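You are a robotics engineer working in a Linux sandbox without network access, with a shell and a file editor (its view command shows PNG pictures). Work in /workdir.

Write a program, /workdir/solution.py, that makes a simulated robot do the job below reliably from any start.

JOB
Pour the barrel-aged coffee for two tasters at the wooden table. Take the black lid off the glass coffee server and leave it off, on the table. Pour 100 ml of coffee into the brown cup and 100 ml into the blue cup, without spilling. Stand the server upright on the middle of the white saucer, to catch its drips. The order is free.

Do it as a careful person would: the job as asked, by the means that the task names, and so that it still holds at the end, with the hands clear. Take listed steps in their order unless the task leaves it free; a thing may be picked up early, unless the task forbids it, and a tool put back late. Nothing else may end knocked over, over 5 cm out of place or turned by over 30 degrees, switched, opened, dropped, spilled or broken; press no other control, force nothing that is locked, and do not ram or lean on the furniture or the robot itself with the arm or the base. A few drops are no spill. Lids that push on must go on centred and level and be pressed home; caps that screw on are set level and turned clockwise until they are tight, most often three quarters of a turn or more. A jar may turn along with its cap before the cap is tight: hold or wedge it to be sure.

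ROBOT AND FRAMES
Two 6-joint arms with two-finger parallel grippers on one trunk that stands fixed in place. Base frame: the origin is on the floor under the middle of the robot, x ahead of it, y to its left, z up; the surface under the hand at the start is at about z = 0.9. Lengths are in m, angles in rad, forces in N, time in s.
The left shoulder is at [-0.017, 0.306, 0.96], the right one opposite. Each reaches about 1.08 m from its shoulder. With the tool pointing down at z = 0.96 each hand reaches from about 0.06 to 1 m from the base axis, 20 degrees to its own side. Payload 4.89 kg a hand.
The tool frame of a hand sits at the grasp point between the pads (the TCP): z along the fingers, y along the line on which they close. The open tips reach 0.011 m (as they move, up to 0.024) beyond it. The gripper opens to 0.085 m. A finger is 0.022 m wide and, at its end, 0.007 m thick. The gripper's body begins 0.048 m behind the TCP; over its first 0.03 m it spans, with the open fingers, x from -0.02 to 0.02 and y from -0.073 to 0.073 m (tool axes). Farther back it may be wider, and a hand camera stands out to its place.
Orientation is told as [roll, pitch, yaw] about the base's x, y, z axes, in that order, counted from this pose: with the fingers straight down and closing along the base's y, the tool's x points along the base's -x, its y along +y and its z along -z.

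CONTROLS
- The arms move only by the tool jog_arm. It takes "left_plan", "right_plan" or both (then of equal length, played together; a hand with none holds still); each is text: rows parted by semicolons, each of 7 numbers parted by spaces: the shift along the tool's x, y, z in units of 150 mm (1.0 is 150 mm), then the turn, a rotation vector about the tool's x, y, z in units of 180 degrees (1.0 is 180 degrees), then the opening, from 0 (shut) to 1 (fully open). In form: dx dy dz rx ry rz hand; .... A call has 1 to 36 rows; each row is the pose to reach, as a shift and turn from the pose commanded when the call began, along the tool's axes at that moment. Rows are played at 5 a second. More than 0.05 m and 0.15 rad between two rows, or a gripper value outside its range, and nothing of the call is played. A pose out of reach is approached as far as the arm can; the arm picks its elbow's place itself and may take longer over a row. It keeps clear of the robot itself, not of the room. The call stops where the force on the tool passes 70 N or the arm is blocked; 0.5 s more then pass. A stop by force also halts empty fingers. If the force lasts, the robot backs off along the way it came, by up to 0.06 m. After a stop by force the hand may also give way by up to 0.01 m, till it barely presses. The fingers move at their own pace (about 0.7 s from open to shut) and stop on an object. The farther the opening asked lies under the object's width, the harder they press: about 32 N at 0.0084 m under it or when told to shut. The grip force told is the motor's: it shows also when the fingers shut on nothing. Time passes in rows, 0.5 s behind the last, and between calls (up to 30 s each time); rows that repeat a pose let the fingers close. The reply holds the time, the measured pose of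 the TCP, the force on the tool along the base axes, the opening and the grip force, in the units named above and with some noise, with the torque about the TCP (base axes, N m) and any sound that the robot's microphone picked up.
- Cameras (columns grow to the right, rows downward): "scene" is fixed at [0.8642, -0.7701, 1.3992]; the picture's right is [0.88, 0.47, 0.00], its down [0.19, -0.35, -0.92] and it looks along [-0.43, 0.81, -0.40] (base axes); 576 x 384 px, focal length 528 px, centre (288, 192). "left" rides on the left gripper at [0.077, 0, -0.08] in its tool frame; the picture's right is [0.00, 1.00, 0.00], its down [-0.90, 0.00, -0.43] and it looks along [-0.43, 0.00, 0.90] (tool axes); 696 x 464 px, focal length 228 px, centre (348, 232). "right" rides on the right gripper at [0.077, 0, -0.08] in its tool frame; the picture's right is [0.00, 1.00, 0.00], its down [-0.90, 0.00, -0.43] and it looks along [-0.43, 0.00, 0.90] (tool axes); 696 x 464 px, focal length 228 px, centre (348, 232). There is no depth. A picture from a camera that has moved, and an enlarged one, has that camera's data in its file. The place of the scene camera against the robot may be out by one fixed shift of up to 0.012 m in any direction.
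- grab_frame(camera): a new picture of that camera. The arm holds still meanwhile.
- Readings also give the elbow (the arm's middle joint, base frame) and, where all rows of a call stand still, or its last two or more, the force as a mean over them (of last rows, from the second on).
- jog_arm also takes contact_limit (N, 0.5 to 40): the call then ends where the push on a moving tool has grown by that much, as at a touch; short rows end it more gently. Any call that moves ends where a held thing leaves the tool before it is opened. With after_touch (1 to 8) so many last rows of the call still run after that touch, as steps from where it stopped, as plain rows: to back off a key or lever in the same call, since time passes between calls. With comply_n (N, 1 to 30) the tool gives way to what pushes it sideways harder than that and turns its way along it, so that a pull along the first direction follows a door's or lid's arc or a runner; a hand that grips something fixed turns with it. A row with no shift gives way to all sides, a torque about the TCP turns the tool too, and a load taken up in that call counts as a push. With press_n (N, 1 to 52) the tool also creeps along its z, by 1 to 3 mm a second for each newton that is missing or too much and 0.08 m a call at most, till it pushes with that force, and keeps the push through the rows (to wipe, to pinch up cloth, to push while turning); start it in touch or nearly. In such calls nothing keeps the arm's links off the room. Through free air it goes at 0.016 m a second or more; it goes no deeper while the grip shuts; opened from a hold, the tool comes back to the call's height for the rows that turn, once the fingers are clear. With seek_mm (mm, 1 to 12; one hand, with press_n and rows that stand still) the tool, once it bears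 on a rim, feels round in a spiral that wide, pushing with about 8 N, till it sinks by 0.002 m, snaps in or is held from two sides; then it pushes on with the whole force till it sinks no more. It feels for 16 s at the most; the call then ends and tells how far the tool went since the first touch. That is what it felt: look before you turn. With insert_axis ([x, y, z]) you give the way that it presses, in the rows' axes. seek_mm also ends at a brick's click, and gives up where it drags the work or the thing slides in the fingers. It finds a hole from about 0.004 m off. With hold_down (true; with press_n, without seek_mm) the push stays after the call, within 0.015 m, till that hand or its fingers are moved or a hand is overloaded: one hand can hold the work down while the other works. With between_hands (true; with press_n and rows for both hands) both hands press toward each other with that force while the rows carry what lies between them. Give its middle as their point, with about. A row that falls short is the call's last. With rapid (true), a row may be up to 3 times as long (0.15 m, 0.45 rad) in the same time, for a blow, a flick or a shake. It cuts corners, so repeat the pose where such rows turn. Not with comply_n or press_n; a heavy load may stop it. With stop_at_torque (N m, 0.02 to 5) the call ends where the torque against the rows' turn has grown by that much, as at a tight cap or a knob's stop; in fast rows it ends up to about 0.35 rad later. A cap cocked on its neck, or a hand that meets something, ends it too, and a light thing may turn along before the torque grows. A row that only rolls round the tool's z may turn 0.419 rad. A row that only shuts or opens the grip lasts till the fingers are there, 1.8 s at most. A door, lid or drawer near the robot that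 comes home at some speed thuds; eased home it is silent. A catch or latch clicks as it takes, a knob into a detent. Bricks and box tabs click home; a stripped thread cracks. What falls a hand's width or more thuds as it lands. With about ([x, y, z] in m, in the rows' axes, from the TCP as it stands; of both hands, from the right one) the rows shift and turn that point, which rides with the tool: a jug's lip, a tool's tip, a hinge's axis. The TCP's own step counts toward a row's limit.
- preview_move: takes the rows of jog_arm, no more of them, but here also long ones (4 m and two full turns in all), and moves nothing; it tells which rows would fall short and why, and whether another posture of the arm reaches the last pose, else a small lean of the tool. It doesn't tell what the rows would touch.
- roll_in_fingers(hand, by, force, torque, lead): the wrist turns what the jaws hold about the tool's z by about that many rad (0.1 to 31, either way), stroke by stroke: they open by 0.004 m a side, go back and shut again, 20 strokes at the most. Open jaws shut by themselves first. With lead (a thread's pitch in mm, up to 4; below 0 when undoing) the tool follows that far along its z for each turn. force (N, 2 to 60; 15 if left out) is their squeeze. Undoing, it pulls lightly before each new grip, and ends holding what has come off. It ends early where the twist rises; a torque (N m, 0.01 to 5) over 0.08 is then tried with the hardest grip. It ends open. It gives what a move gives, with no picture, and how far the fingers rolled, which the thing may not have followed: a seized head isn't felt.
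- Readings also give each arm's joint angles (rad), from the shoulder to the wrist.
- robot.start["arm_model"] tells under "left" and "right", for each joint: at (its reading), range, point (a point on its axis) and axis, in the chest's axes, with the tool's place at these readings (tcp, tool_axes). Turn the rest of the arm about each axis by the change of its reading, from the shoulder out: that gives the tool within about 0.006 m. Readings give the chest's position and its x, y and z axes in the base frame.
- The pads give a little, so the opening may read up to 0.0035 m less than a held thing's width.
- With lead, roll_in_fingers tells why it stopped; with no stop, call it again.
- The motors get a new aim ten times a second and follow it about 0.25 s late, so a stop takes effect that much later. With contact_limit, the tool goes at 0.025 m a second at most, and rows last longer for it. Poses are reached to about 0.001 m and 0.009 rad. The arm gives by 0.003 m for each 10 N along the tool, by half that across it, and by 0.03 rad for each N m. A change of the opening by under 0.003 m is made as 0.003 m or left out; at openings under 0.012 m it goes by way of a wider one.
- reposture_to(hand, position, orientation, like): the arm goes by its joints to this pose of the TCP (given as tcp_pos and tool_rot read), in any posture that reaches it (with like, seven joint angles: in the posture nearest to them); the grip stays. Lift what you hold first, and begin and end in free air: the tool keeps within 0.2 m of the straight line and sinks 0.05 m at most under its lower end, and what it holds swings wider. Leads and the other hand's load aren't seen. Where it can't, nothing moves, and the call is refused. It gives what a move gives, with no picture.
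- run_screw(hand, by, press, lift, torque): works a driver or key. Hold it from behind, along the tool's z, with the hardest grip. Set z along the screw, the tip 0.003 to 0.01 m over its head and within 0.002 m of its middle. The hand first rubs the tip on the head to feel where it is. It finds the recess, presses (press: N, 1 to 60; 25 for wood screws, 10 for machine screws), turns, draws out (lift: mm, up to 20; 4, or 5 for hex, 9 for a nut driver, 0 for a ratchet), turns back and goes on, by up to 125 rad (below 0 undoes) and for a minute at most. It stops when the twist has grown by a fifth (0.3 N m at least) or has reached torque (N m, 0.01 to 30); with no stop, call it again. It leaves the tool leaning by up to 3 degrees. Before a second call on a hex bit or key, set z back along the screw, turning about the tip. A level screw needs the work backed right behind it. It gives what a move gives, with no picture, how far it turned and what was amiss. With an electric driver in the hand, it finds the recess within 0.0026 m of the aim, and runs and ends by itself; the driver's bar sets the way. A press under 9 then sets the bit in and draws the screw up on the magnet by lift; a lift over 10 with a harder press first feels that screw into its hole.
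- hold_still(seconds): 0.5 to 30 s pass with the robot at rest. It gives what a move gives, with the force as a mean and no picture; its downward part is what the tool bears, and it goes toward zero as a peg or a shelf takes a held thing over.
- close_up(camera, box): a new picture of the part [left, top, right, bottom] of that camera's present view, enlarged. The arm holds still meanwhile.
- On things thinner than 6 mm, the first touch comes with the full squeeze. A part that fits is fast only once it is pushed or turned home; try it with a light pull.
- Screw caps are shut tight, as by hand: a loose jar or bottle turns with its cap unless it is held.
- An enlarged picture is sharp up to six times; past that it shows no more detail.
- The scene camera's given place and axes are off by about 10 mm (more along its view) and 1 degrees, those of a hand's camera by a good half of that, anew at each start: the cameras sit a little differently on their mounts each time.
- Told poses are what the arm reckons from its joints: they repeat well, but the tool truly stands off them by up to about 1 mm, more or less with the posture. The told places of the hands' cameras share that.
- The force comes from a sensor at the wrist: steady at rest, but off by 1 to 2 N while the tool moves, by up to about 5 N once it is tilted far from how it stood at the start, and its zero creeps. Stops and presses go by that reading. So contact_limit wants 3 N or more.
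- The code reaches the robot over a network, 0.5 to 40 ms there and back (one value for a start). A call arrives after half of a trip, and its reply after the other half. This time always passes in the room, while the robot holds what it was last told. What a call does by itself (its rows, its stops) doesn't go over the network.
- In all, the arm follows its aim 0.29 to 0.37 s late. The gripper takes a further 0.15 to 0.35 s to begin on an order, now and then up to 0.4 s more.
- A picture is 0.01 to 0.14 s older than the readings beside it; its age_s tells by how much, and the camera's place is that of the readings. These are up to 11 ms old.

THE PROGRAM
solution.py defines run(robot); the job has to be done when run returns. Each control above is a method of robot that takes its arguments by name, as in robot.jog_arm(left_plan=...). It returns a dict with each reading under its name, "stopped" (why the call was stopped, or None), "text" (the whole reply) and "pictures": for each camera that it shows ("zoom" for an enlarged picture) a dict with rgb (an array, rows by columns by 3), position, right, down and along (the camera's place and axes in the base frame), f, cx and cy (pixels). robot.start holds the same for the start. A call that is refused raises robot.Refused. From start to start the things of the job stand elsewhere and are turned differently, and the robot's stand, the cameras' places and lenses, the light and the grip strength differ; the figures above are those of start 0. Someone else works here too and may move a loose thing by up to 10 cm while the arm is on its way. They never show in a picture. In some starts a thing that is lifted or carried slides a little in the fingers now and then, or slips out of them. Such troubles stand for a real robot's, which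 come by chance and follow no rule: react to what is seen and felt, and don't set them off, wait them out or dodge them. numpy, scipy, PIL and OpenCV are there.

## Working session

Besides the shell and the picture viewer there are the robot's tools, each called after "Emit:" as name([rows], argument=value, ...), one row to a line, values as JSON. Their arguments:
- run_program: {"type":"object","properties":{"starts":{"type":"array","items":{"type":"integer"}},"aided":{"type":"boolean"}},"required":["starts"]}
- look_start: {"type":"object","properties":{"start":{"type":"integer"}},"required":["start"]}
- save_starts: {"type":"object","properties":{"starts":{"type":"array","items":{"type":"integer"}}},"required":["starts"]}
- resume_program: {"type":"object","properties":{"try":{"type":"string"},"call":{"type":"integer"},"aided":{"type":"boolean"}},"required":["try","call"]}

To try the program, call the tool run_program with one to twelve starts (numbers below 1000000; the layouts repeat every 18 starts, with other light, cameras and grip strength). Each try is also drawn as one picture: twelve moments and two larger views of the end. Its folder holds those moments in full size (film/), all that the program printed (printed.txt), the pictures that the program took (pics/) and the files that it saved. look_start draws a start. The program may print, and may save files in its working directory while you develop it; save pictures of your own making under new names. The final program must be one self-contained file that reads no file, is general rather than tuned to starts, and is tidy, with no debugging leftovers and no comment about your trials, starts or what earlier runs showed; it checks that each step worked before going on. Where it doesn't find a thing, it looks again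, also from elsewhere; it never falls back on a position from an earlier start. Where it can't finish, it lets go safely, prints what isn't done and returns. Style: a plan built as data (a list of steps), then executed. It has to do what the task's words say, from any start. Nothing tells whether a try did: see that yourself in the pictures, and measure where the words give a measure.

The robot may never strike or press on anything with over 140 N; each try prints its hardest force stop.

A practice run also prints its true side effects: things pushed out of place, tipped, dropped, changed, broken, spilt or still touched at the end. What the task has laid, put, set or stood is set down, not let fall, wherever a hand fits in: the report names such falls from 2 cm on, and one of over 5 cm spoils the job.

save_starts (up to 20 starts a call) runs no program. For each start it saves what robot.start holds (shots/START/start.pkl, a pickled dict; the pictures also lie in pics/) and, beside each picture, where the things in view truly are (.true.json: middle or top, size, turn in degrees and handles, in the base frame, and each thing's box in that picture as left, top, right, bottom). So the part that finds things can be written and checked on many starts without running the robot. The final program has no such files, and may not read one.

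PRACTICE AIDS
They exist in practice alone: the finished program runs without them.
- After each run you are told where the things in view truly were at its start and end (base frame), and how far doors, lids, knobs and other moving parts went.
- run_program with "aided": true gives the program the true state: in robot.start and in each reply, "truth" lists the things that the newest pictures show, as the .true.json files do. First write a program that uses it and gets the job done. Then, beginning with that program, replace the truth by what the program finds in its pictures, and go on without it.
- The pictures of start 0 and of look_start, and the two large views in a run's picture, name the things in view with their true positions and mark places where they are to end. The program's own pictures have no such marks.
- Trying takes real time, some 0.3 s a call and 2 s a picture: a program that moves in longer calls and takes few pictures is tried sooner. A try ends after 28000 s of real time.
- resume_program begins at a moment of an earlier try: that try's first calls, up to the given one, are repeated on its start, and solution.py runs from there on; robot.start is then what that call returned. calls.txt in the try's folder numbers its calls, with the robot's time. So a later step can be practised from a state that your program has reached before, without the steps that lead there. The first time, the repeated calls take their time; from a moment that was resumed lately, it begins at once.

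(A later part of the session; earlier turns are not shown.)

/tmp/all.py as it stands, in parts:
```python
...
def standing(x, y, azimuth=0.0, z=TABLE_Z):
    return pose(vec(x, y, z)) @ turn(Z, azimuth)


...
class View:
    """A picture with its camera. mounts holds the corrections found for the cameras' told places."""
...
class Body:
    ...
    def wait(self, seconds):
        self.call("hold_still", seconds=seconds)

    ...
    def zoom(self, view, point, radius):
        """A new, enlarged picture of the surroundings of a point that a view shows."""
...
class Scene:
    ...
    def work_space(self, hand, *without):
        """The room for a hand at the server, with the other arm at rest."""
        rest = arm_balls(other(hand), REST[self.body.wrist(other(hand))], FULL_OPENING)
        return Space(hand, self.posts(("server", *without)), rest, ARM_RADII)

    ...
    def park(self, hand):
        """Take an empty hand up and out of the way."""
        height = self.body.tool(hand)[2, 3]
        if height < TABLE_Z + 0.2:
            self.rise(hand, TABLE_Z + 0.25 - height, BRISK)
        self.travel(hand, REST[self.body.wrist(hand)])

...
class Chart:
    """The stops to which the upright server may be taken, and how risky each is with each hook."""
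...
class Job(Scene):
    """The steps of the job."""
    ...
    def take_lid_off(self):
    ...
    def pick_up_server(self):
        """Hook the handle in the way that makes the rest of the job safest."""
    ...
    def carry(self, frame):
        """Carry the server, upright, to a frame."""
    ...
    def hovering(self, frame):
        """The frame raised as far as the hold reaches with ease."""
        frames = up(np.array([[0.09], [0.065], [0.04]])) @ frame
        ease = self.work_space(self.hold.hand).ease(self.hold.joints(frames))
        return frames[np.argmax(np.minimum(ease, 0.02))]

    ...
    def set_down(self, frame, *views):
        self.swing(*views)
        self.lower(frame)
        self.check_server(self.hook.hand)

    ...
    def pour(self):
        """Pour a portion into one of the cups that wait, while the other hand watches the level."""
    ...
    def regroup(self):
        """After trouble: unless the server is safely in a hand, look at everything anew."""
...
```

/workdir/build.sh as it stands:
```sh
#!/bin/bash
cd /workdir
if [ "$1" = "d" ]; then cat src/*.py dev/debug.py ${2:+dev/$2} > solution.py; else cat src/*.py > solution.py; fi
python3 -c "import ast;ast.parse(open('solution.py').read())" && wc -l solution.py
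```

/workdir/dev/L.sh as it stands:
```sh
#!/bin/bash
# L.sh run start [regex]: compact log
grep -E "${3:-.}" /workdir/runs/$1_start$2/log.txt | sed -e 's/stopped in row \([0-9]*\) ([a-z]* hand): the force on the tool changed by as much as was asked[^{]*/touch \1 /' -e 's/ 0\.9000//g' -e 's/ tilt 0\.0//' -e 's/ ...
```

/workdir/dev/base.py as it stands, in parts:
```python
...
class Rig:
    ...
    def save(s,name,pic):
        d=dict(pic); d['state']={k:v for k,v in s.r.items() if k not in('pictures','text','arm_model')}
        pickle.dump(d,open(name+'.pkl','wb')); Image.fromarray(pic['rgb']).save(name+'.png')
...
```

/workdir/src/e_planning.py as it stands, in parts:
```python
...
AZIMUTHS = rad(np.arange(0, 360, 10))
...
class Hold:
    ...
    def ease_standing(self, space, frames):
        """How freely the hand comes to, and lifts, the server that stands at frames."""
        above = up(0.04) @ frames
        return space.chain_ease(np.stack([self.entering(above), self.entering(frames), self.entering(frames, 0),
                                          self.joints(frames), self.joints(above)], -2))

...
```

```bash
cd /workdir; cat dev/vol.py; echo ----; cat dev/y2.py; echo ----; cat dev/x5.py; echo; for r in 003 004 005 006 007 008; do echo == $r; tail -n 30 runs/${r}_*/printed.txt | cut -c1-220; done
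```

```text
import numpy as np
zs=np.array([0.003,0.006,0.017,0.03,0.08,0.108,0.119]); rs=np.array([0.050,0.056,0.060,0.057,0.0405,0.0415,0.044])
g=np.mgrid[-0.062:0.062:0.001,-0.062:0.062:0.001,0.0035:0.119:0.001].reshape(3,-1).T
g=g[np.hypot(g[:,0],g[:,1])<np.interp(g[:,2],zs,rs)]
print('cap',len(g)/1000)
for t in range(30,106,5):
    a=np.radians(t); up=np.array([np.sin(a),0,np.cos(a)])
    print(t,((g-[-0.05,0,0.118])@up<0).sum()/1000,end=' | ')
print()
# clearance of outer profile to cup (with handle) for lip heights
prof=np.array([[0.05,0],[0.058,0.005],[0.062,0.017],[0.059,0.03],[0.051,0.055],[0.0445,0.08],[0.0445,0.108],[0.052,0.119]])
P=np.concatenate([np.linspace(a,b,10) for a,b in zip(prof,prof[1:])]); P=np.c_[-P[:,0]+0.052,P[:,1]-0.119]
cup=np.array([[0.0495,0.959],[0.06,0.955],[0.072,0.95],[0.076,0.94],[0.07,0.925]])
T=[0,25,40,50,60,70,100]; H=[1.115,1.085,1.045,1.02,1.003,0.993,0.99]
for t in range(0,101,10):
    a=np.radians(t); R=np.array([[np.cos(a),-np.sin(a)],[np.sin(a),np.cos(a)]])
    Q=P@R.T+[0.02,np.interp(t,T,H)]
    print(t,'foot %.3f gap %.3f'%(Q[:,1].min(),np.linalg.norm(Q[:,None]-cup,axis=-1).min()))
----

def run(robot):
    job = Job(robot); body = job.body; _S['job'] = job
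    job.regroup(); job.take_lid_off(); job.pick_up_server()
    hand = job.hold.hand
    body.mounts['scene'] = np.zeros(6)
    scene = View('scene', robot.start['pictures']['scene'], body.mounts)
    def weigh(tag):
        frames = standing(0.83, -0.23, AZIMUTHS, 0.918)
        frame = standing(0.83, -0.23, rad(-70), 0.918)
        job.carry(job.hovering(frame)); job.check_hold()
        tool = frame @ job.hold.grip
        body.line(hand, up(0.012) @ tool); body.line(hand, up(-0.01) @ tool, SLOW / 2, touch=5)
        body.grip(hand, 0.018); body.call('hold_still', seconds=2)
        v = body.zoom(scene, np.array([0.88, -0.23, 0.93]), 0.1)
        _Im.fromarray(v.rgb.astype(np.uint8)).save('w_%s.png' % tag)
        body.grip(hand, 0); body.shift(hand, 0.015 * Z, SLOW); body.rise(hand, 0.085); job.check_hold()
    weigh('0')
    job.poured[0] = 1
    dry = rad(60)
    for n, target in enumerate((25, 65, 97, 115)):
        index, frame = job.bring_server(); azimuth = azimuth_of(frame); job.check_hold()
        busy = job.hold.joints(pouring(job.cups[index], azimuth, POUR_TILTS[::2]))
        cup, view = job.find_again(other(hand), 'cup', job.cups[index], busy[np.isfinite(busy[:, 0])])
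        tools = lambda a, b, c=20: pouring(cup, azimuth, np.linspace(a, b, c)) @ job.hold.grip
        measure = lambda: coffee_in(body.zoom(view, cup[:3, 3] + 0.05 * Z, 0.06), cup)
        tilt = dry; body.follow(hand, tools(0, tilt), CALM * 0.7); volume = measure()
        while volume < target - 2:
            step = rad(np.clip(0.85 * (target - volume) / 12, 0.5, 2.5)); path = tools(tilt, tilt + step, 2 + int(step / 0.015)); tilt += step
            body.jog(hand, offset(path[0], path[1:]), rest=5)
            before = volume; volume = measure()
            if volume > before + 2:
                for k in range(7 if n in (1, 2) else 1):
                    body.call('hold_still', seconds=1 if n in (1, 2) else 7); volume = measure()
        body.follow(hand, tools(tilt, 0), CALM); dry = tilt - rad(2)
        weigh(str(n + 1))
        tried = []
        for k in range(4 if n == 2 else 2):
            view = job.watch(other(hand), cup[:3, 3] + 0.05 * Z, None, tried); tried.append(view.eye)
            _log('LEVEL', n + 1, view.eye - cup[:3, 3]); measure()
----
def run(robot):
    g=Rig(robot); h='right'
    c,az,t=server_now(g); c[2]=0.9
    p,R=hook_pose(c,az,math.radians(20),0.0775,0.085,1,lean=math.radians(15),depth=0.010)
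    grip=(sframe(az).T@(p-c),sframe(az).T@R)
    g.open[h]=0.019/0.085
    g.repost(h,ik(h,p-0.06*R[:,2]+[0,0,0.15],R,-1)); g.joints(h,ik(h,p-0.05*R[:,2],R,-1)); g.line(h,p-0.05*R[:,2],R)
    g.line(h,p,R,step=0.01,contact_limit=6); g.call('hold_still',seconds=1); brief(g,h,'zero')
    g.grip(h,0); brief(g,h,'grip'); g.snap(h,'grip')
    g.line(h,p+[0,0,0.08],R,step=0.005); g.call('hold_still',seconds=2); brief(g,h,'hold'); print(short(server_now(g)[2])); g.snap(h,'lifted')
    sc=np.array([0.83,-0.23,0.918]); az2=math.radians(-70)
    def weigh(n):
        g.line(h,*held(grip,sc+[0,0,0.06],sframe(az2)),step=0.02,turn=0.06); g.line(h,*held(grip,sc,sframe(az2)),step=0.004); g.grip(h,0.017/0.085); g.call('hold_still',seconds=2)
        zoomat(g,'scene',np.array([0.88,-0.23,0.93]),0.1,n); print(short(server_now(g)[2])); g.grip(h,0)
        g.line(h,*held(grip,sc+[0,0,0.08],sframe(az2)),step=0.005)
    weigh('w0')
    cup=np.array([0.688,0.140,0.959]); az3=math.radians(-55)
    g.line('left',[0.45,0.25,1.3]); pl,Rl=campose(cup+[0.0,0.06,0.27],cup,down=(0.5,-1,0)); print(ik('left',pl,Rl,1)); g.joints('left',ik('left',pl,Rl,1))
    zoomat(g,'left',cup,0.06,'c_empty')
    lip=cup+0.022*hdir(az3)+[0,0,0.04]
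    g.line(h,*held(grip,*pour_pose(lip+[0,0,0.08],az3,0)),step=0.02,turn=0.06)
    g.line(h,*held(grip,*pour_pose(lip+[0,0,0.01],az3,math.radians(40))),step=0.02,turn=0.05)
    for th in range(42,72,2):
        g.line(h,*held(grip,*pour_pose(lip,az3,math.radians(th))),turn=0.01); g.call('hold_still',seconds=2); brief(g,h,str(th))
        r=zoomat(g,'left',cup,0.06,'c%02d'%th); print([short(t) for t in truth(r,'coffee server')])
    print(r['truth'])
    g.line(h,*held(grip,*pour_pose(lip+[0,0,0.01],az3,math.radians(40))),step=0.02,turn=0.08)
    g.line(h,*held(grip,*pour_pose(lip+[0,0,0.08],az3,0)),step=0.02,turn=0.06)
    weigh('w1'); zoomat(g,'left',cup,0.06,'c_full')

== 003
right_contact_force: [-2.6, 1.4, -4.0]
right_moment: [-0.18, -0.53, -0.11]
right_gripper_width: 0.0853
right_finger_force: 0.0
right_joint angles: [0.885, 0.01, 0.0, 2.403, 0.951, -2.84, -0.103]
right_elbow: [0.0571, -0.4121, 1.385]
right joints allow a turn about the tool's z of: [1.047, -0.349]
chest position: [-0.0003, -0.0001, 0.9599]
chest axes: [[1.0, 0.0, 0.0], [0.0, 1.0, 0.0001], [0.0, -0.0001, 1.0]]
[ 0.42578194 -0.24056967  1.09425903] [ 0.45638132 -0.04316127  1.7909736  -0.75466631 -2.15828966  0.64082669]
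time: 11.5
left_tcp_pos: [0.5272, 0.19, 1.1972]
left_tool_rot: [0.0, 0.0, 0.0]
left_contact_force: [0.1, 0.2, 0.0]
left_moment: [-0.01, 0.02, 0.03]
left_gripper_width: 0.0853
left_finger_force: 0.0
left_joint angles: [0.197, 0.035, 0.0, 1.395, 1.429, 1.571, 0.197]
left_elbow: [0.074, 0.4099, 1.385]
right_tcp_pos: [0.4263, -0.2406, 1.0936]
right_tool_rot: [-0.002, 0.836, 2.754]
right_contact_force: [-2.1, 1.5, -1.4]
right_moment: [-0.18, -0.32, -0.08]
right_gripper_width: 0.0853
right_finger_force: 0.0
right_joint angles: [0.456, -0.04, 0.0, 1.789, -0.757, -2.157, 0.644]
right_elbow: [0.041, -0.421, 1.3851]
right joints allow a turn about the tool's z of: [2.269, -3.665]
chest position: [-0.0003, -0.0001, 0.9599]
chest axes: [[1.0, 0.0, 0.0], [0.0, 1.0, 0.0], [0.0, 0.0, 1.0]]
== 004
left_joint angles: [0.29, -0.098, 0.0, 1.445, 1.347, 1.571, 0.29]
left_elbow: [0.0189, 0.425, 1.3829]
right_tcp_pos: [0.5126, -0.0653, 1.0994]
right_tool_rot: [-0.005, -0.002, -0.815]
right_contact_force: [-0.1, 0.0, -0.5]
right_mean force: [-0.22, 0.13, -0.44]
right_moment: [0.0, -0.02, -0.02]
right_gripper_width: 0.0456
right_finger_force: 37.9
right_joint angles: [0.431, 0.166, 0.0, 1.499, 1.662, 1.574, 1.246]
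right_elbow: [0.121, -0.3839, 1.3789]
chest position: [-0.0002, 0.0, 0.96]
chest axes: [[1.0, 0.0, 0.0], [0.0, 1.0, 0.0], [0.0, 0.0, 1.0]]
STOPPED jog_arm stopped in row 11 (right hand): the force on the tool changed by as much as was asked; the commanded pose now lies on the row's line, as far along as the tool got
set t 22.9 [0.3503, -0.2504, 0.9333] [0.002, -0.002, -0.822] F [-0.3, 0.1, 1.0] M [-0.01, -0.07, 0.01] w 0.0456 37.0 {'stopped in row 11 (right hand)': "the force on the tool changed by as much as was asked; the commande
[ 0.31133187  0.24408489  1.67939199  1.92347688  1.57079633 -2.00995604]
at handle t 35.3 [0.5607, -0.1173, 0.9942] [0.002, -0.002, 2.318] F [-0.3, 0.4, 0.8] M [-0.06, -0.05, 0.01] w 0.0429 0.0 {}
zero t 39.0 [0.5609, -0.1175, 0.9944] [0.002, 0.0, 2.318] F [-0.3, 0.0, 0.7] M [0.0, -0.04, 0.02] w 0.0429 0.0 {}
zero t 42.5 [0.5608, -0.1175, 0.9944] [0.002, 0.0, 2.318] F [-0.3, 0.1, 0.8] M [-0.02, -0.04, 0.01] w 0.0429 0.0 {}
zero t 46.0 [0.5609, -0.1175, 0.9944] [0.002, 0.0, 2.318] F [-0.3, 0.1, 0.9] M [-0.02, -0.04, 0.02] w 0.0429 0.1 {}
grip t 48.0 [0.5609, -0.1175, 0.9945] [-0.002, -0.007, 2.318] F [-0.5, 1.4, 0.7] M [-0.02, -0.02, -0.01] w 0.0099 38.4 {}
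lift t 50.9 [0.5618, -0.1173, 1.0452] [0.004, 0.002, 2.327] F [-1.0, 0.5, -3.5] M [-0.04, -0.11, -0.03] w 0.0099 38.5 {}
hold t 54.4 [0.5619, -0.1173, 1.0452] [0.004, 0.002, 2.327] F [-0.7, 0.3, -3.3] M [-0.01, -0.05, -0.02] w 0.0099 38.5 {}
[{'name': 'coffee server', 'centre': [0.53, -0.084, 0.981], 'size': [0.147, 0.124, 0.119], 'yaw': 133.0, 'tilt': 27, 'foot_top_z': [0.894, 1.068], 'handles': [[0.567, -0.123, 1.02]]}]
hold t 58.1 [0.5619, -0.1173, 1.0452] [0.004, 0.0, 2.327] F [-0.9, 0.4, -3.1] M [-0.02, -0.08, -0.01] w 0.0099 37.7 {}
[{'name': 'coffee server', 'centre': [0.53, -0.084, 0.981], 'size': [0.147, 0.124, 0.119], 'yaw': 133.0, 'tilt': 27, 'foot_top_z': [0.894, 1.068], 'handles': [[0.567, -0.123, 1.02]]}]
hold t 61.8 [0.5619, -0.1173, 1.0453] [0.004, 0.0, 2.327] F [-0.6, 0.4, -2.9] M [-0.01, 0.0, -0.01] w 0.0099 37.3 {}
[{'name': 'coffee server', 'centre': [0.53, -0.084, 0.981], 'size': [0.147, 0.124, 0.119], 'yaw': 133.0, 'tilt': 27, 'foot_top_z': [0.894, 1.068], 'handles': [[0.567, -0.123, 1.02]]}]
hold t 65.4 [0.5619, -0.1173, 1.0453] [0.004, 0.0, 2.327] F [-0.6, 0.2, -3.2] M [0.02, -0.02, -0.02] w 0.0099 38.0 {}
[{'name': 'coffee server', 'centre': [0.53, -0.084, 0.981], 'size': [0.147, 0.124, 0.119], 'yaw': 133.0, 'tilt': 27, 'foot_top_z': [0.894, 1.068], 'handles': [[0.567, -0.123, 1.02]]}]
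== 005
GRIP 90 0.078 0.072 {'name': 'coffee server', 'centre': [0.52, -0.074, 0.96], 'size': [0.147, 0.124, 0.119], 'yaw': 132.0, 'tilt': 0, 'foot_top_z': [0.9, 1.019], 'handles': [[0.564, -0.122, 0.97]]}
[ 0.30011212  0.20234765  1.56701871  1.76936636  1.57079633 -2.00372249]
zero t 37.0 [0.565, -0.1239, 0.9774] [0.002, 0.0, 2.302] F [-0.2, 0.5, 1.0] M [-0.09, -0.03, 0.01] w 0.0336 0.1 {}
grip t 39.0 [0.565, -0.1239, 0.9774] [0.002, 0.0, 2.302] F [0.0, 0.2, 0.8] M [-0.06, -0.04, 0.0] w 0.0105 38.1 {}
Traceback (most recent call last):
  File "solution.py", line 129, in run
    g.grip(h,0); brief(g,h,'grip'); zoomat(g,'scene',c,0.10,'g%d'%i)
                                    ~~~~~~^^^^^^^^^^^^^^^^^^^^^^^^^^
  File "solution.py", line 111, in zoomat
    pic=g.robot.start['pictures']['scene'] if cam=='scene' else g.snap(cam)
        ~~~~~~~~~~~~~~~~~~~~~~~~~^^^^^^^^^
KeyError: 'scene'
== 006
GRIP 45 0.072 0.07 {'name': 'coffee server', 'centre': [0.52, -0.076, 0.96], 'size': [0.147, 0.124, 0.119], 'yaw': 133.0, 'tilt': 0, 'foot_top_z': [0.9, 1.019], 'handles': [[0.565, -0.124, 0.97]]}
[-0.00531261  0.46984079  1.30950856  1.1781669   1.03028337 -2.49793265]
zero t 94.2 [0.5641, -0.1229, 0.974] [0.002, -0.792, 2.32] F [0.17, -0.9, -0.46] M [0.07, 0.05, -0.03] w 0.0345 0.0 {}
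grip t 96.0 [0.5641, -0.1229, 0.974] [0.002, -0.792, 2.32] F [0.17, -0.89, -0.42] M [0.11, 0.07, -0.04] w 0.0099 37.8 {}
lift t 97.2 [0.5636, -0.1227, 0.9751] [0.005, -0.783, 2.316] F [-0.4, 0.1, -3.2] M [0.29, 0.17, -0.08] w 0.0099 37.6 {}
lift t 98.4 [0.5638, -0.1234, 0.9796] [0.002, -0.785, 2.327] F [-0.2, 0.3, -4.3] M [0.05, 0.04, -0.07] w 0.0099 37.6 {}
lift t 99.6 [0.5643, -0.1232, 0.9867] [-0.003, -0.787, 2.323] F [-0.3, -0.4, -4.3] M [0.03, 0.04, -0.06] w 0.0099 37.9 {}
lift t 101.0 [0.5641, -0.1233, 0.9939] [-0.005, -0.787, 2.323] F [-0.6, -0.4, -4.6] M [0.14, 0.05, -0.12] w 0.0099 37.7 {}
hold t 103.5 [0.5641, -0.1234, 0.9939] [-0.005, -0.789, 2.323] F [-0.36, -0.14, -4.34] M [0.15, 0.06, -0.13] w 0.0099 37.3 {}
{'name': 'coffee server', 'centre': [0.522, -0.078, 0.968], 'size': [0.147, 0.124, 0.119], 'yaw': 133.0, 'tilt': 10, 'foot_top_z': [0.897, 1.04], 'handles': [[0.565, -0.124, 0.99]]}
GRIP 45 0.072 0.055 {'name': 'coffee server', 'centre': [0.52, -0.076, 0.96], 'size': [0.147, 0.124, 0.119], 'yaw': 133.0, 'tilt': 0, 'foot_top_z': [0.9, 1.019], 'handles': [[0.565, -0.124, 0.97]]}
[-0.00531261  0.47800282  1.3364691   1.21328946  1.03028337 -2.49793265]
zero t 112.9 [0.5638, -0.1229, 0.9582] [-0.002, -0.782, 2.323] F [-0.1, -0.83, -0.54] M [0.13, 0.07, -0.06] w 0.0345 0.1 {}
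grip t 114.9 [0.5642, -0.1234, 0.9588] [-0.002, -0.782, 2.323] F [0.8, -1.85, 0.86] M [0.13, 0.06, -0.05] w 0.0096 37.7 {}
lift t 116.1 [0.5638, -0.1219, 0.9598] [0.0, -0.775, 2.325] F [0.1, -1.4, -4.9] M [-0.06, -0.06, -0.02] w 0.0096 37.7 {}
lift t 117.3 [0.5629, -0.123, 0.9644] [0.002, -0.782, 2.323] F [-0.2, -0.1, -6.1] M [-0.22, -0.2, -0.05] w 0.0096 37.9 {}
lift t 118.7 [0.5642, -0.1239, 0.9716] [-0.004, -0.798, 2.319] F [-0.5, -0.7, -6.7] M [-0.13, -0.18, -0.11] w 0.0096 37.5 {}
lift t 120.1 [0.5639, -0.1229, 0.9784] [-0.005, -0.785, 2.321] F [0.0, -0.7, -6.1] M [-0.18, -0.18, -0.06] w 0.0096 37.6 {}
hold t 122.6 [0.564, -0.123, 0.9784] [-0.003, -0.785, 2.32] F [-0.04, -0.67, -6.29] M [-0.18, -0.19, -0.05] w 0.0096 37.6 {}
{'name': 'coffee server', 'centre': [0.52, -0.075, 0.979], 'size': [0.147, 0.124, 0.119], 'yaw': 133.0, 'tilt': 0, 'foot_top_z': [0.919, 1.039], 'handles': [[0.564, -0.124, 0.99]]}
GRIP 30 0.072 0.07 {'name': 'coffee server', 'centre': [0.519, -0.075, 0.96], 'size': [0.147, 0.124, 0.119], 'yaw': 133.0, 'tilt': 0, 'foot_top_z': [0.9, 1.019], 'handles': [[0.564, -0.123, 0.97]]}
[-0.05867014  0.61276766  1.20545162  0.92080013  0.93023104 -2.69668992]
zero t 132.0 [0.5637, -0.123, 0.9725] [0.003, -1.051, 2.323] F [0.15, -1.41, -0.58] M [0.16, 0.11, -0.13] w 0.0345 0.1 {}
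grip t 134.0 [0.5637, -0.123, 0.9725] [0.001, -1.051, 2.325] F [0.14, -1.35, -0.44] M [0.15, 0.07, -0.13] w 0.0096 38.2 {}
lift t 135.2 [0.5627, -0.1222, 0.9742] [0.005, -1.044, 2.316] F [-0.4, -1.5, -3.7] M [0.08, 0.02, -0.14] w 0.0096 38.2 {}
lift t 136.4 [0.5626, -0.1223, 0.9788] [0.0, -1.047, 2.321] F [-0.3, -1.2, -4.6] M [0.11, 0.1, -0.09] w 0.0096 37.7 {}
lift t 137.8 [0.5646, -0.1235, 0.9853] [-0.002, -1.042, 2.321] F [-0.6, -0.5, -5.0] M [-0.03, -0.1, -0.19] w 0.0096 38.0 {}
lift t 139.2 [0.5631, -0.1224, 0.9923] [0.002, -1.05, 2.318] F [-0.4, -1.5, -4.6] M [-0.01, -0.03, -0.13] w 0.0096 38.0 {}
hold t 141.7 [0.5631, -0.1224, 0.9923] [0.002, -1.05, 2.32] F [-0.36, -1.39, -4.79] M [0.03, 0.04, -0.1] w 0.0096 37.3 {}
{'name': 'coffee server', 'centre': [0.52, -0.076, 0.968], 'size': [0.147, 0.124, 0.119], 'yaw': 133.0, 'tilt': 9, 'foot_top_z': [0.897, 1.039], 'handles': [[0.563, -0.122, 0.989]]}
== 007
GRIP 15 0.078 0.075 ([0.52, -0.074, 0.96], 132.0, 'tilt', 0)
[-0.09105991 -0.03793881  2.26039424  0.3025975  -0.83338026 -0.45660767]
STOPPED jog_arm stopped in row 7 (right hand): the force on the tool changed by as much as was asked; the commanded pose now l
zero t 42.6 [0.557, -0.1299, 0.9776] [0.681, 1.237, -1.761] F [-0.34, -3.02, 1.53] M [-0.05, 0.18, 0.26] w 0.0195 0.0 {}
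grip t 44.6 [0.5566, -0.1296, 0.978] [0.627, 1.251, -1.81] F [-1.65, -1.71, 2.79] M [0.55, 0.58, 0.27] w 0.012 38.1 {}
hold t 50.6 [0.5596, -0.1269, 1.0107] [0.732, 1.222, -1.71] F [-0.49, -3.4, -4.45] M [-0.25, -0.1, 0.36] w 0.0108 37.4 {}
([0.526, -0.072, 0.983], 135.0, 'tilt', 8)
LOAD [(np.float64(0.0017), 0.3, 0.0108), (np.float64(0.0038), 0.5, 0.0108), (np.float64(0.0063), -0.3, 0.0108), (np.float64(0.0083), -0.1, 0.0108), (np.float64(0.0106), -0.0, 0.0108), (np.float64(0.0144), 0.1, 0.0108), (
GRIP 40 0.078 0.075 ([0.526, -0.072, 0.96], 136.0, 'tilt', 0)
[ 0.08124496  0.08469248  1.85744645 -0.38724832 -1.15304017 -0.63775589]
STOPPED jog_arm stopped in row 5 (right hand): the force on the tool changed by as much as was asked; the commanded pose now l
zero t 90.1 [0.5568, -0.1303, 0.9922] [0.323, 0.841, -2.091] F [-0.36, -1.92, 1.16] M [0.1, 0.11, 0.17] w 0.0201 0.0 {}
grip t 92.0 [0.5571, -0.1306, 0.9923] [0.312, 0.848, -2.1] F [0.46, -2.74, 1.56] M [0.14, 0.07, 0.17] w 0.0099 37.9 {}
hold t 97.3 [0.5698, -0.1214, 1.0135] [0.327, 0.848, -2.088] F [-0.54, -2.62, -2.8] M [-0.09, -0.08, 0.16] w 0.0105 37.5 {}
([0.544, -0.065, 0.969], 137.0, 'tilt', 11)
LOAD [(np.float64(0.0021), -0.1, 0.0105), (np.float64(0.0035), 0.0, 0.0105), (np.float64(0.0065), -0.5, 0.0105), (np.float64(0.0078), -0.5, 0.0105), (np.float64(0.011), 0.4, 0.0105), (np.float64(0.0142), -0.4, 0.0105), (
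STOPPED jog_arm stopped in row 7 (right hand): the held thing left the tool; the commanded pose is now the measured one
GRIP 15 0.0765 0.085 ([0.547, -0.061, 0.96], 142.0, 'tilt', 0)
[-0.11724476  0.12239391  2.06938352  0.18790014 -0.64756301 -0.56988636]
zero t 134.1 [0.5945, -0.1066, 0.9867] [0.669, 1.238, -1.588] F [-0.45, -5.04, 2.29] M [0.03, 0.12, 0.29] w 0.0195 0.1 {}
grip t 135.9 [0.594, -0.1054, 0.9864] [0.714, 1.236, -1.545] F [-0.3, -3.86, 1.29] M [-0.18, -0.12, 0.27] w 0.0111 38.1 {}
hold t 142.0 [0.5955, -0.1059, 1.0219] [0.661, 1.237, -1.599] F [-0.68, -3.01, -4.12] M [-0.25, -0.21, 0.17] w 0.0108 38.4 {}
([0.549, -0.061, 0.996], 142.0, 'tilt', 2)
LOAD [(np.float64(0.0018), 2.3, 0.0108), (np.float64(0.0035), 2.8, 0.0108), (np.float64(0.0059), 4.3, 0.0111), (np.float64(0.0077), 4.7, 0.0111), (np.float64(0.0109), 4.8, 0.0117), (np.float64(0.0133), 5.0, 0.0123), (np.
== 008
44 t 89.8 [0.7586, 0.0234, 1.0663] [1.367, 0.51, -1.361] F [-0.4, -3.01, -3.88] M [-0.11, 0.17, 0.35] w 0.0108 37.8 {}
[([0.76, 0.052, 1.0], 114.0, 'tilt', 48)]
46 t 94.0 [0.7566, 0.025, 1.0697] [1.381, 0.466, -1.355] F [-0.08, -2.95, -3.9] M [-0.11, 0.22, 0.33] w 0.0108 37.2 {}
[([0.759, 0.051, 1.002], 113.0, 'tilt', 50)]
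48 t 98.0 [0.7554, 0.0275, 1.0743] [1.4, 0.445, -1.346] F [-0.36, -3.06, -3.63] M [-0.12, 0.27, 0.36] w 0.0108 37.7 {}
[([0.76, 0.052, 1.007], 112.0, 'tilt', 51)]
50 t 102.2 [0.7538, 0.0299, 1.0777] [1.409, 0.41, -1.344] F [-0.56, -3.1, -3.82] M [-0.07, 0.22, 0.42] w 0.0108 38.6 {}
[([0.759, 0.053, 1.009], 112.0, 'tilt', 53)]
52 t 106.4 [0.7519, 0.0315, 1.0813] [1.431, 0.375, -1.335] F [-0.49, -3.05, -3.69] M [-0.08, 0.24, 0.38] w 0.0108 38.4 {}
[([0.759, 0.052, 1.012], 111.0, 'tilt', 56)]
54 t 110.6 [0.7503, 0.0341, 1.0846] [1.436, 0.344, -1.333] F [-0.33, -3.14, -3.85] M [-0.06, 0.23, 0.38] w 0.0108 37.8 {}
[([0.758, 0.053, 1.015], 111.0, 'tilt', 57)]
56 t 114.8 [0.7496, 0.0371, 1.0887] [1.457, 0.311, -1.327] F [-0.51, -3.11, -3.72] M [-0.07, 0.27, 0.37] w 0.0108 37.9 {}
[([0.759, 0.054, 1.019], 109.0, 'tilt', 59)]
58 t 119.1 [0.7465, 0.04, 1.0917] [1.468, 0.274, -1.325] F [-0.68, -3.19, -3.56] M [-0.07, 0.35, 0.39] w 0.0108 38.1 {}
[([0.758, 0.055, 1.022], 109.0, 'tilt', 62)]
60 t 123.3 [0.7457, 0.0415, 1.0955] [1.482, 0.244, -1.321] F [-0.39, -3.21, -3.59] M [-0.06, 0.34, 0.4] w 0.0108 37.8 {}
[([0.758, 0.054, 1.025], 107.0, 'tilt', 63)]
62 t 127.5 [0.7423, 0.0448, 1.0984] [1.485, 0.216, -1.315] F [-0.15, -3.28, -3.71] M [-0.04, 0.29, 0.43] w 0.0108 37.4 {}
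[([0.756, 0.056, 1.028], 108.0, 'tilt', 65)]
64 t 132.0 [0.7408, 0.048, 1.1007] [1.508, 0.183, -1.318] F [-0.02, -3.5, -3.38] M [-0.04, 0.36, 0.49] w 0.0108 37.7 {}
[([0.756, 0.057, 1.031], 105.0, 'tilt', 67)]
66 t 136.2 [0.7393, 0.051, 1.1039] [1.513, 0.148, -1.314] F [-0.47, -3.09, -3.26] M [-0.02, 0.34, 0.39] w 0.0108 38.0 {}
[([0.755, 0.058, 1.034], 104.0, 'tilt', 69)]
68 t 140.4 [0.7369, 0.0538, 1.1068] [1.531, 0.108, -1.305] F [-0.35, -3.23, -2.7] M [-0.04, 0.4, 0.4] w 0.0108 37.9 {}
[([0.755, 0.059, 1.037], 102.0, 'tilt', 72)]
70 t 144.5 [0.7348, 0.0568, 1.1094] [1.541, 0.084, -1.311] F [-0.55, -3.19, -2.57] M [-0.03, 0.38, 0.4] w 0.0108 37.9 {}
[([0.754, 0.06, 1.04], 99.0, 'tilt', 73)]
[{'name': 'coffee server', 'centre': [0.754, 0.06, 1.04], 'size': [0.147, 0.124, 0.119], 'yaw': 99.0, 'tilt': 73, 'foot_top_z': [0.947, 1.133], 'handles': [[0.753, 0.049, 1.106]]}, {'name': 'coffee cup', 'centre': [0.308
([0.842, -0.242, 0.978], 107.0, 'tilt', 0)
```

```bash
cd /workdir; cat > dev/y21.py <<'E'

def run(robot):
    job = Job(robot); body = job.body; _S['job'] = job
    job.regroup(); job.take_lid_off()
    body.mounts['scene'] = np.zeros(6)
    scene = View('scene', robot.start['pictures']['scene'], body.mounts)
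    def weigh(tag):
        if job.hold is None:
            job.chart = job.chart or Chart(job, job.goals); job.pick_up_server()
        hand = job.hold.hand
        frames = standing(0.83, -0.23, AZIMUTHS, 0.918)
        ease = job.hold.ease_standing(job.work_space(hand), frames)
        for i in np.argsort(-ease)[:8]:
            try: job.carry(job.hovering(frames[i])); break
            except NoWay: pass
        job.set_down(frames[i]); job.park(hand); body.wait(2)
        v = body.zoom(scene, np.array([0.88, -0.23, 0.93]), 0.1)
        _Im.fromarray(v.rgb.astype(np.uint8)).save('w_%s.png' % tag)
    weigh('0'); job.pour(); weigh('1'); job.pour(); weigh('2')
E
./build.sh d y21.py
```

```text
1719 solution.py
```

Emit:
run_program(starts=[102,106,113], aided=true)

```text
start 102: the program ran to its end; ended at 482 s after 301 calls; force stops 0; side effects: none; picture: runs/043_start102/film.png
truly, at the start (base frame, m): coffee server middle [0.52, -0.073, 0.96], turned 132.0 degrees; coffee cup middle [0.308, 0.008, 0.929], turned -172.0 degrees; coffee cup middle [0.688, 0.127, 0.929], turned 90.0 degrees; saucer middle [0.857, -0.049, 0.91], turned -1.0 degrees; coffee bag middle [0.508, 0.217, 0.992], turned 71.0 degrees; server lid middle [0.513, -0.065, 1.017], turned 133.0 degrees
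truly, at the end (base frame, m): coffee server middle [0.831, -0.238, 0.978], turned 88.0 degrees; coffee cup middle [0.308, 0.008, 0.929], turned -172.0 degrees; coffee cup middle [0.688, 0.127, 0.929], turned 90.0 degrees; saucer middle [0.857, -0.049, 0.91], turned -1.0 degrees; coffee bag middle [0.508, 0.217, 0.992], turned 71.0 degrees
truly, parts that move: kitchen scale tare button slides from 0 (shut) to 2 (open) mm: -0 at the start, -0 to -0 on the way, -0 at the end
A cup holds 101 ml.
A cup holds 100 ml.

start 106: the program ran to its end; ended at 489 s after 300 calls; force stops 0; side effects: none; picture: runs/043_start106/film.png
truly, at the start (base frame, m): coffee server middle [0.457, -0.208, 0.96], turned -77.0 degrees; coffee cup middle [0.4, 0.188, 0.929], turned -161.0 degrees; coffee cup middle [0.657, 0.043, 0.929], turned 112.0 degrees; saucer middle [0.963, 0.058, 0.91], turned 47.0 degrees; server lid middle [0.459, -0.219, 1.017], turned -77.0 degrees; coffee bag middle [0.559, 0.331, 0.992], turned 71.0 degrees
truly, at the end (base frame, m): coffee server middle [0.819, -0.224, 0.978], turned -60.0 degrees; coffee cup middle [0.4, 0.188, 0.929], turned -161.0 degrees; coffee cup middle [0.657, 0.043, 0.929], turned 112.0 degrees; saucer middle [0.963, 0.058, 0.91], turned 47.0 degrees; coffee bag middle [0.559, 0.331, 0.992], turned 71.0 degrees
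truly, parts that move: kitchen scale tare button slides from 0 (shut) to 2 (open) mm: -0 at the start, -0 to -0 on the way, -0 at the end
A cup holds 100 ml.
A cup holds 99 ml.

start 113: the program ran to its end; ended at 503 s after 301 calls; force stops 0; side effects: none; picture: runs/043_start113/film.png
truly, at the start (base frame, m): coffee server middle [0.377, -0.104, 0.96], turned 27.0 degrees; coffee cup middle [0.395, 0.2, 0.929], turned -4.0 degrees; coffee cup middle [0.727, -0.035, 0.929], turned -134.0 degrees; saucer middle [1.002, 0.078, 0.91], turned -114.0 degrees; server lid middle [0.387, -0.099, 1.017], turned 27.0 degrees; coffee bag middle [0.563, 0.331, 0.992], turned 71.0 degrees
truly, at the end (base frame, m): coffee server middle [0.819, -0.227, 0.978], turned -39.0 degrees; coffee cup middle [0.395, 0.2, 0.929], turned -3.0 degrees; coffee cup middle [0.727, -0.035, 0.929], turned -134.0 degrees; saucer middle [1.002, 0.078, 0.91], turned -114.0 degrees; coffee bag middle [0.563, 0.331, 0.992], turned 71.0 degrees
truly, parts that move: kitchen scale tare button slides from 0 (shut) to 2 (open) mm: -0 at the start, -0 to -0 on the way, -0 at the end
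A cup holds 101 ml.
A cup holds 100 ml.
```

```bash
cd /workdir; python3 -c "
from PIL import Image
M=Image.new('RGB',(576*3,384*3))
for r,s in enumerate((102,106,113)):
    for c in range(3):
        M.paste(Image.open(f'runs/043_start{s}/w_{c}.png').resize((576,384)),(c*576,r*384))
M.save('dev/o.png')"
```

```text
(no output)
```

View /workdir/dev/o.png

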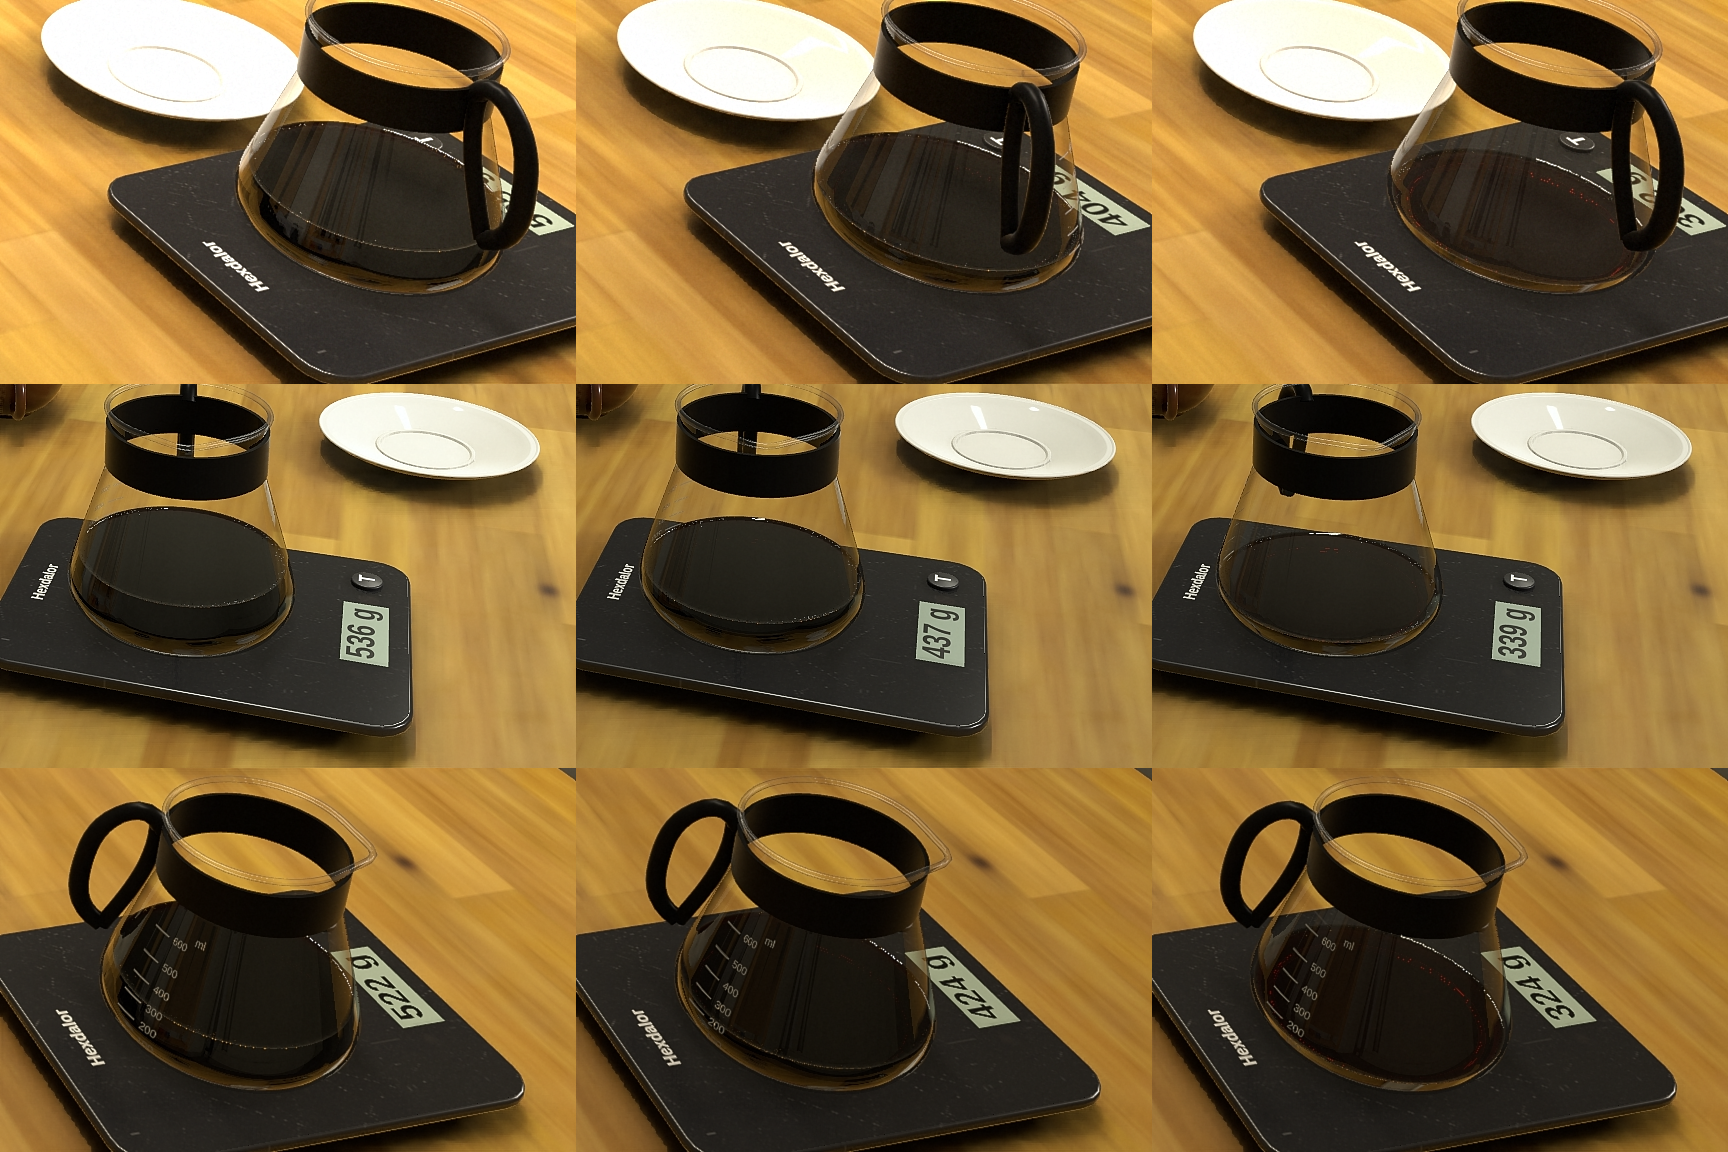

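```bash
cd /workdir; export OMP_NUM_THREADS=1; W=200 dev/L.sh 042 111 | sed -n '/\[18[0-9] /,/\[222 /p'; python3 dev/show.py runs/042_start111/v195_level.pkl runs/042_start111/v198_level.pkl runs/042_start111/v201_level.pkl runs/042_start111/v204_level.pkl
```

```text
[181 309s] WEIGHT -8.1 -7.0 ml 112
[182 309s] held right 1 0.3524 0.0515 0.9897 az -10.0 tilt 0.9 share 0.34 moved [-0.2 0.5 -0. ] [0.3 0.2 0.2] T(0.3529 0.0480 0.9880 az -10 tilt 1)
[182 309s] swing 0.9 lean [ 0.8 -0.3] total [-1.7 3.4 0. -0. 0. -0.3]
[182 309s] > carry 0.3902 0.2812 0.9910 az -50.0
[188 320s] > watch cup 0.3440 0.3364 az 0.0
[191 327s] fit cup 1 0.3433 0.3346 az 0.0 share 0.97 moved [-0.658 -1.738 0. ] [0. 0. 0.] T(0.2811 0.0610 az -58 tilt 0) T(0.3425 0.3348 az -79 tilt 0)
[192 327s] held right 1 0.3894 0.2810 0.9920 az -49.1 tilt 1.9 share 0.38 moved [-1. -1.3 0.4] [0.3 1.5 0.7] T(0.3907 0.2777 0.9900 az -50 tilt 1)
[192 327s] swing 1.7 lean [1.2 1.2] total [-0.7 2.6 -1.6 0. -0. 0.4]
[195 334s] ml 0.0 tilt 0.24 [1] w 0.0108 off [array([ 1., -1., 1.])]
[198 341s] ml 0.0 tilt 65.15 [65] w 0.0103 off [array([-0., 0., 1.])]
[201 344s] ml 0.0 tilt 68.55 [68] w 0.0103 off [array([0., 1., 1.])]
[207 353s] held right 1 0.3918 0.2832 0.9928 az -52.1 tilt 3.6 share 0.33 moved [-0.2 2.6 0.4] [ 2.2 0.6 -2.2] T(0.3910 0.2789 0.9880 az -52 tilt 3)
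[207 353s] swing 4.2 lean [3.3 1.8] total [-0.2 -0.7 -2.1 0. -0. -1.8]
[208 353s] held right 1 0.3918 0.2828 0.9928 az -52.6 tilt 3.5 share 0.35 moved [ 0.3 -0.2 0. ] [-0.1 -0.2 -0.5] T(0.3910 0.2789 0.9880 az -52 tilt 3)
[208 353s] swing 4.3 lean [3.2 1.7] total [-0.1 -1.5 -1.9 0. -0. -2.2]
[208 353s] > carry 0.3985 0.2883 0.9910 az -40.0
[212 392s] > watch cup 0.3433 0.3346 az 0.0
[215 395s] fit cup 1 0.3431 0.3357 az 0.0 share 0.81 moved [-0.248 1.046 0. ] [0. 0. 0.] T(0.2811 0.0610 az -58 tilt 0) T(0.3425 0.3348 az -79 tilt 0)
[216 395s] held right 1 0.4005 0.2942 0.9933 az -41.7 tilt 2.4 share 0.39 moved [0.2 0.4 0.1] [-1.1 -1.5 -1.4] T(0.4003 0.2903 0.9880 az -40 tilt 3)
[216 395s] swing 4.3 lean [2. 0.2] total [-1.9 -1.6 0.3 0. -0. -3.7]
[219 402s] ml 33.8 tilt 0.42 [3] w 0.0108 off [array([ 2., -1., -1.])]
[222 409s] ml 33.8 tilt 65.20 [65] w 0.0103 off [array([ 1., -1., 1.])]
```

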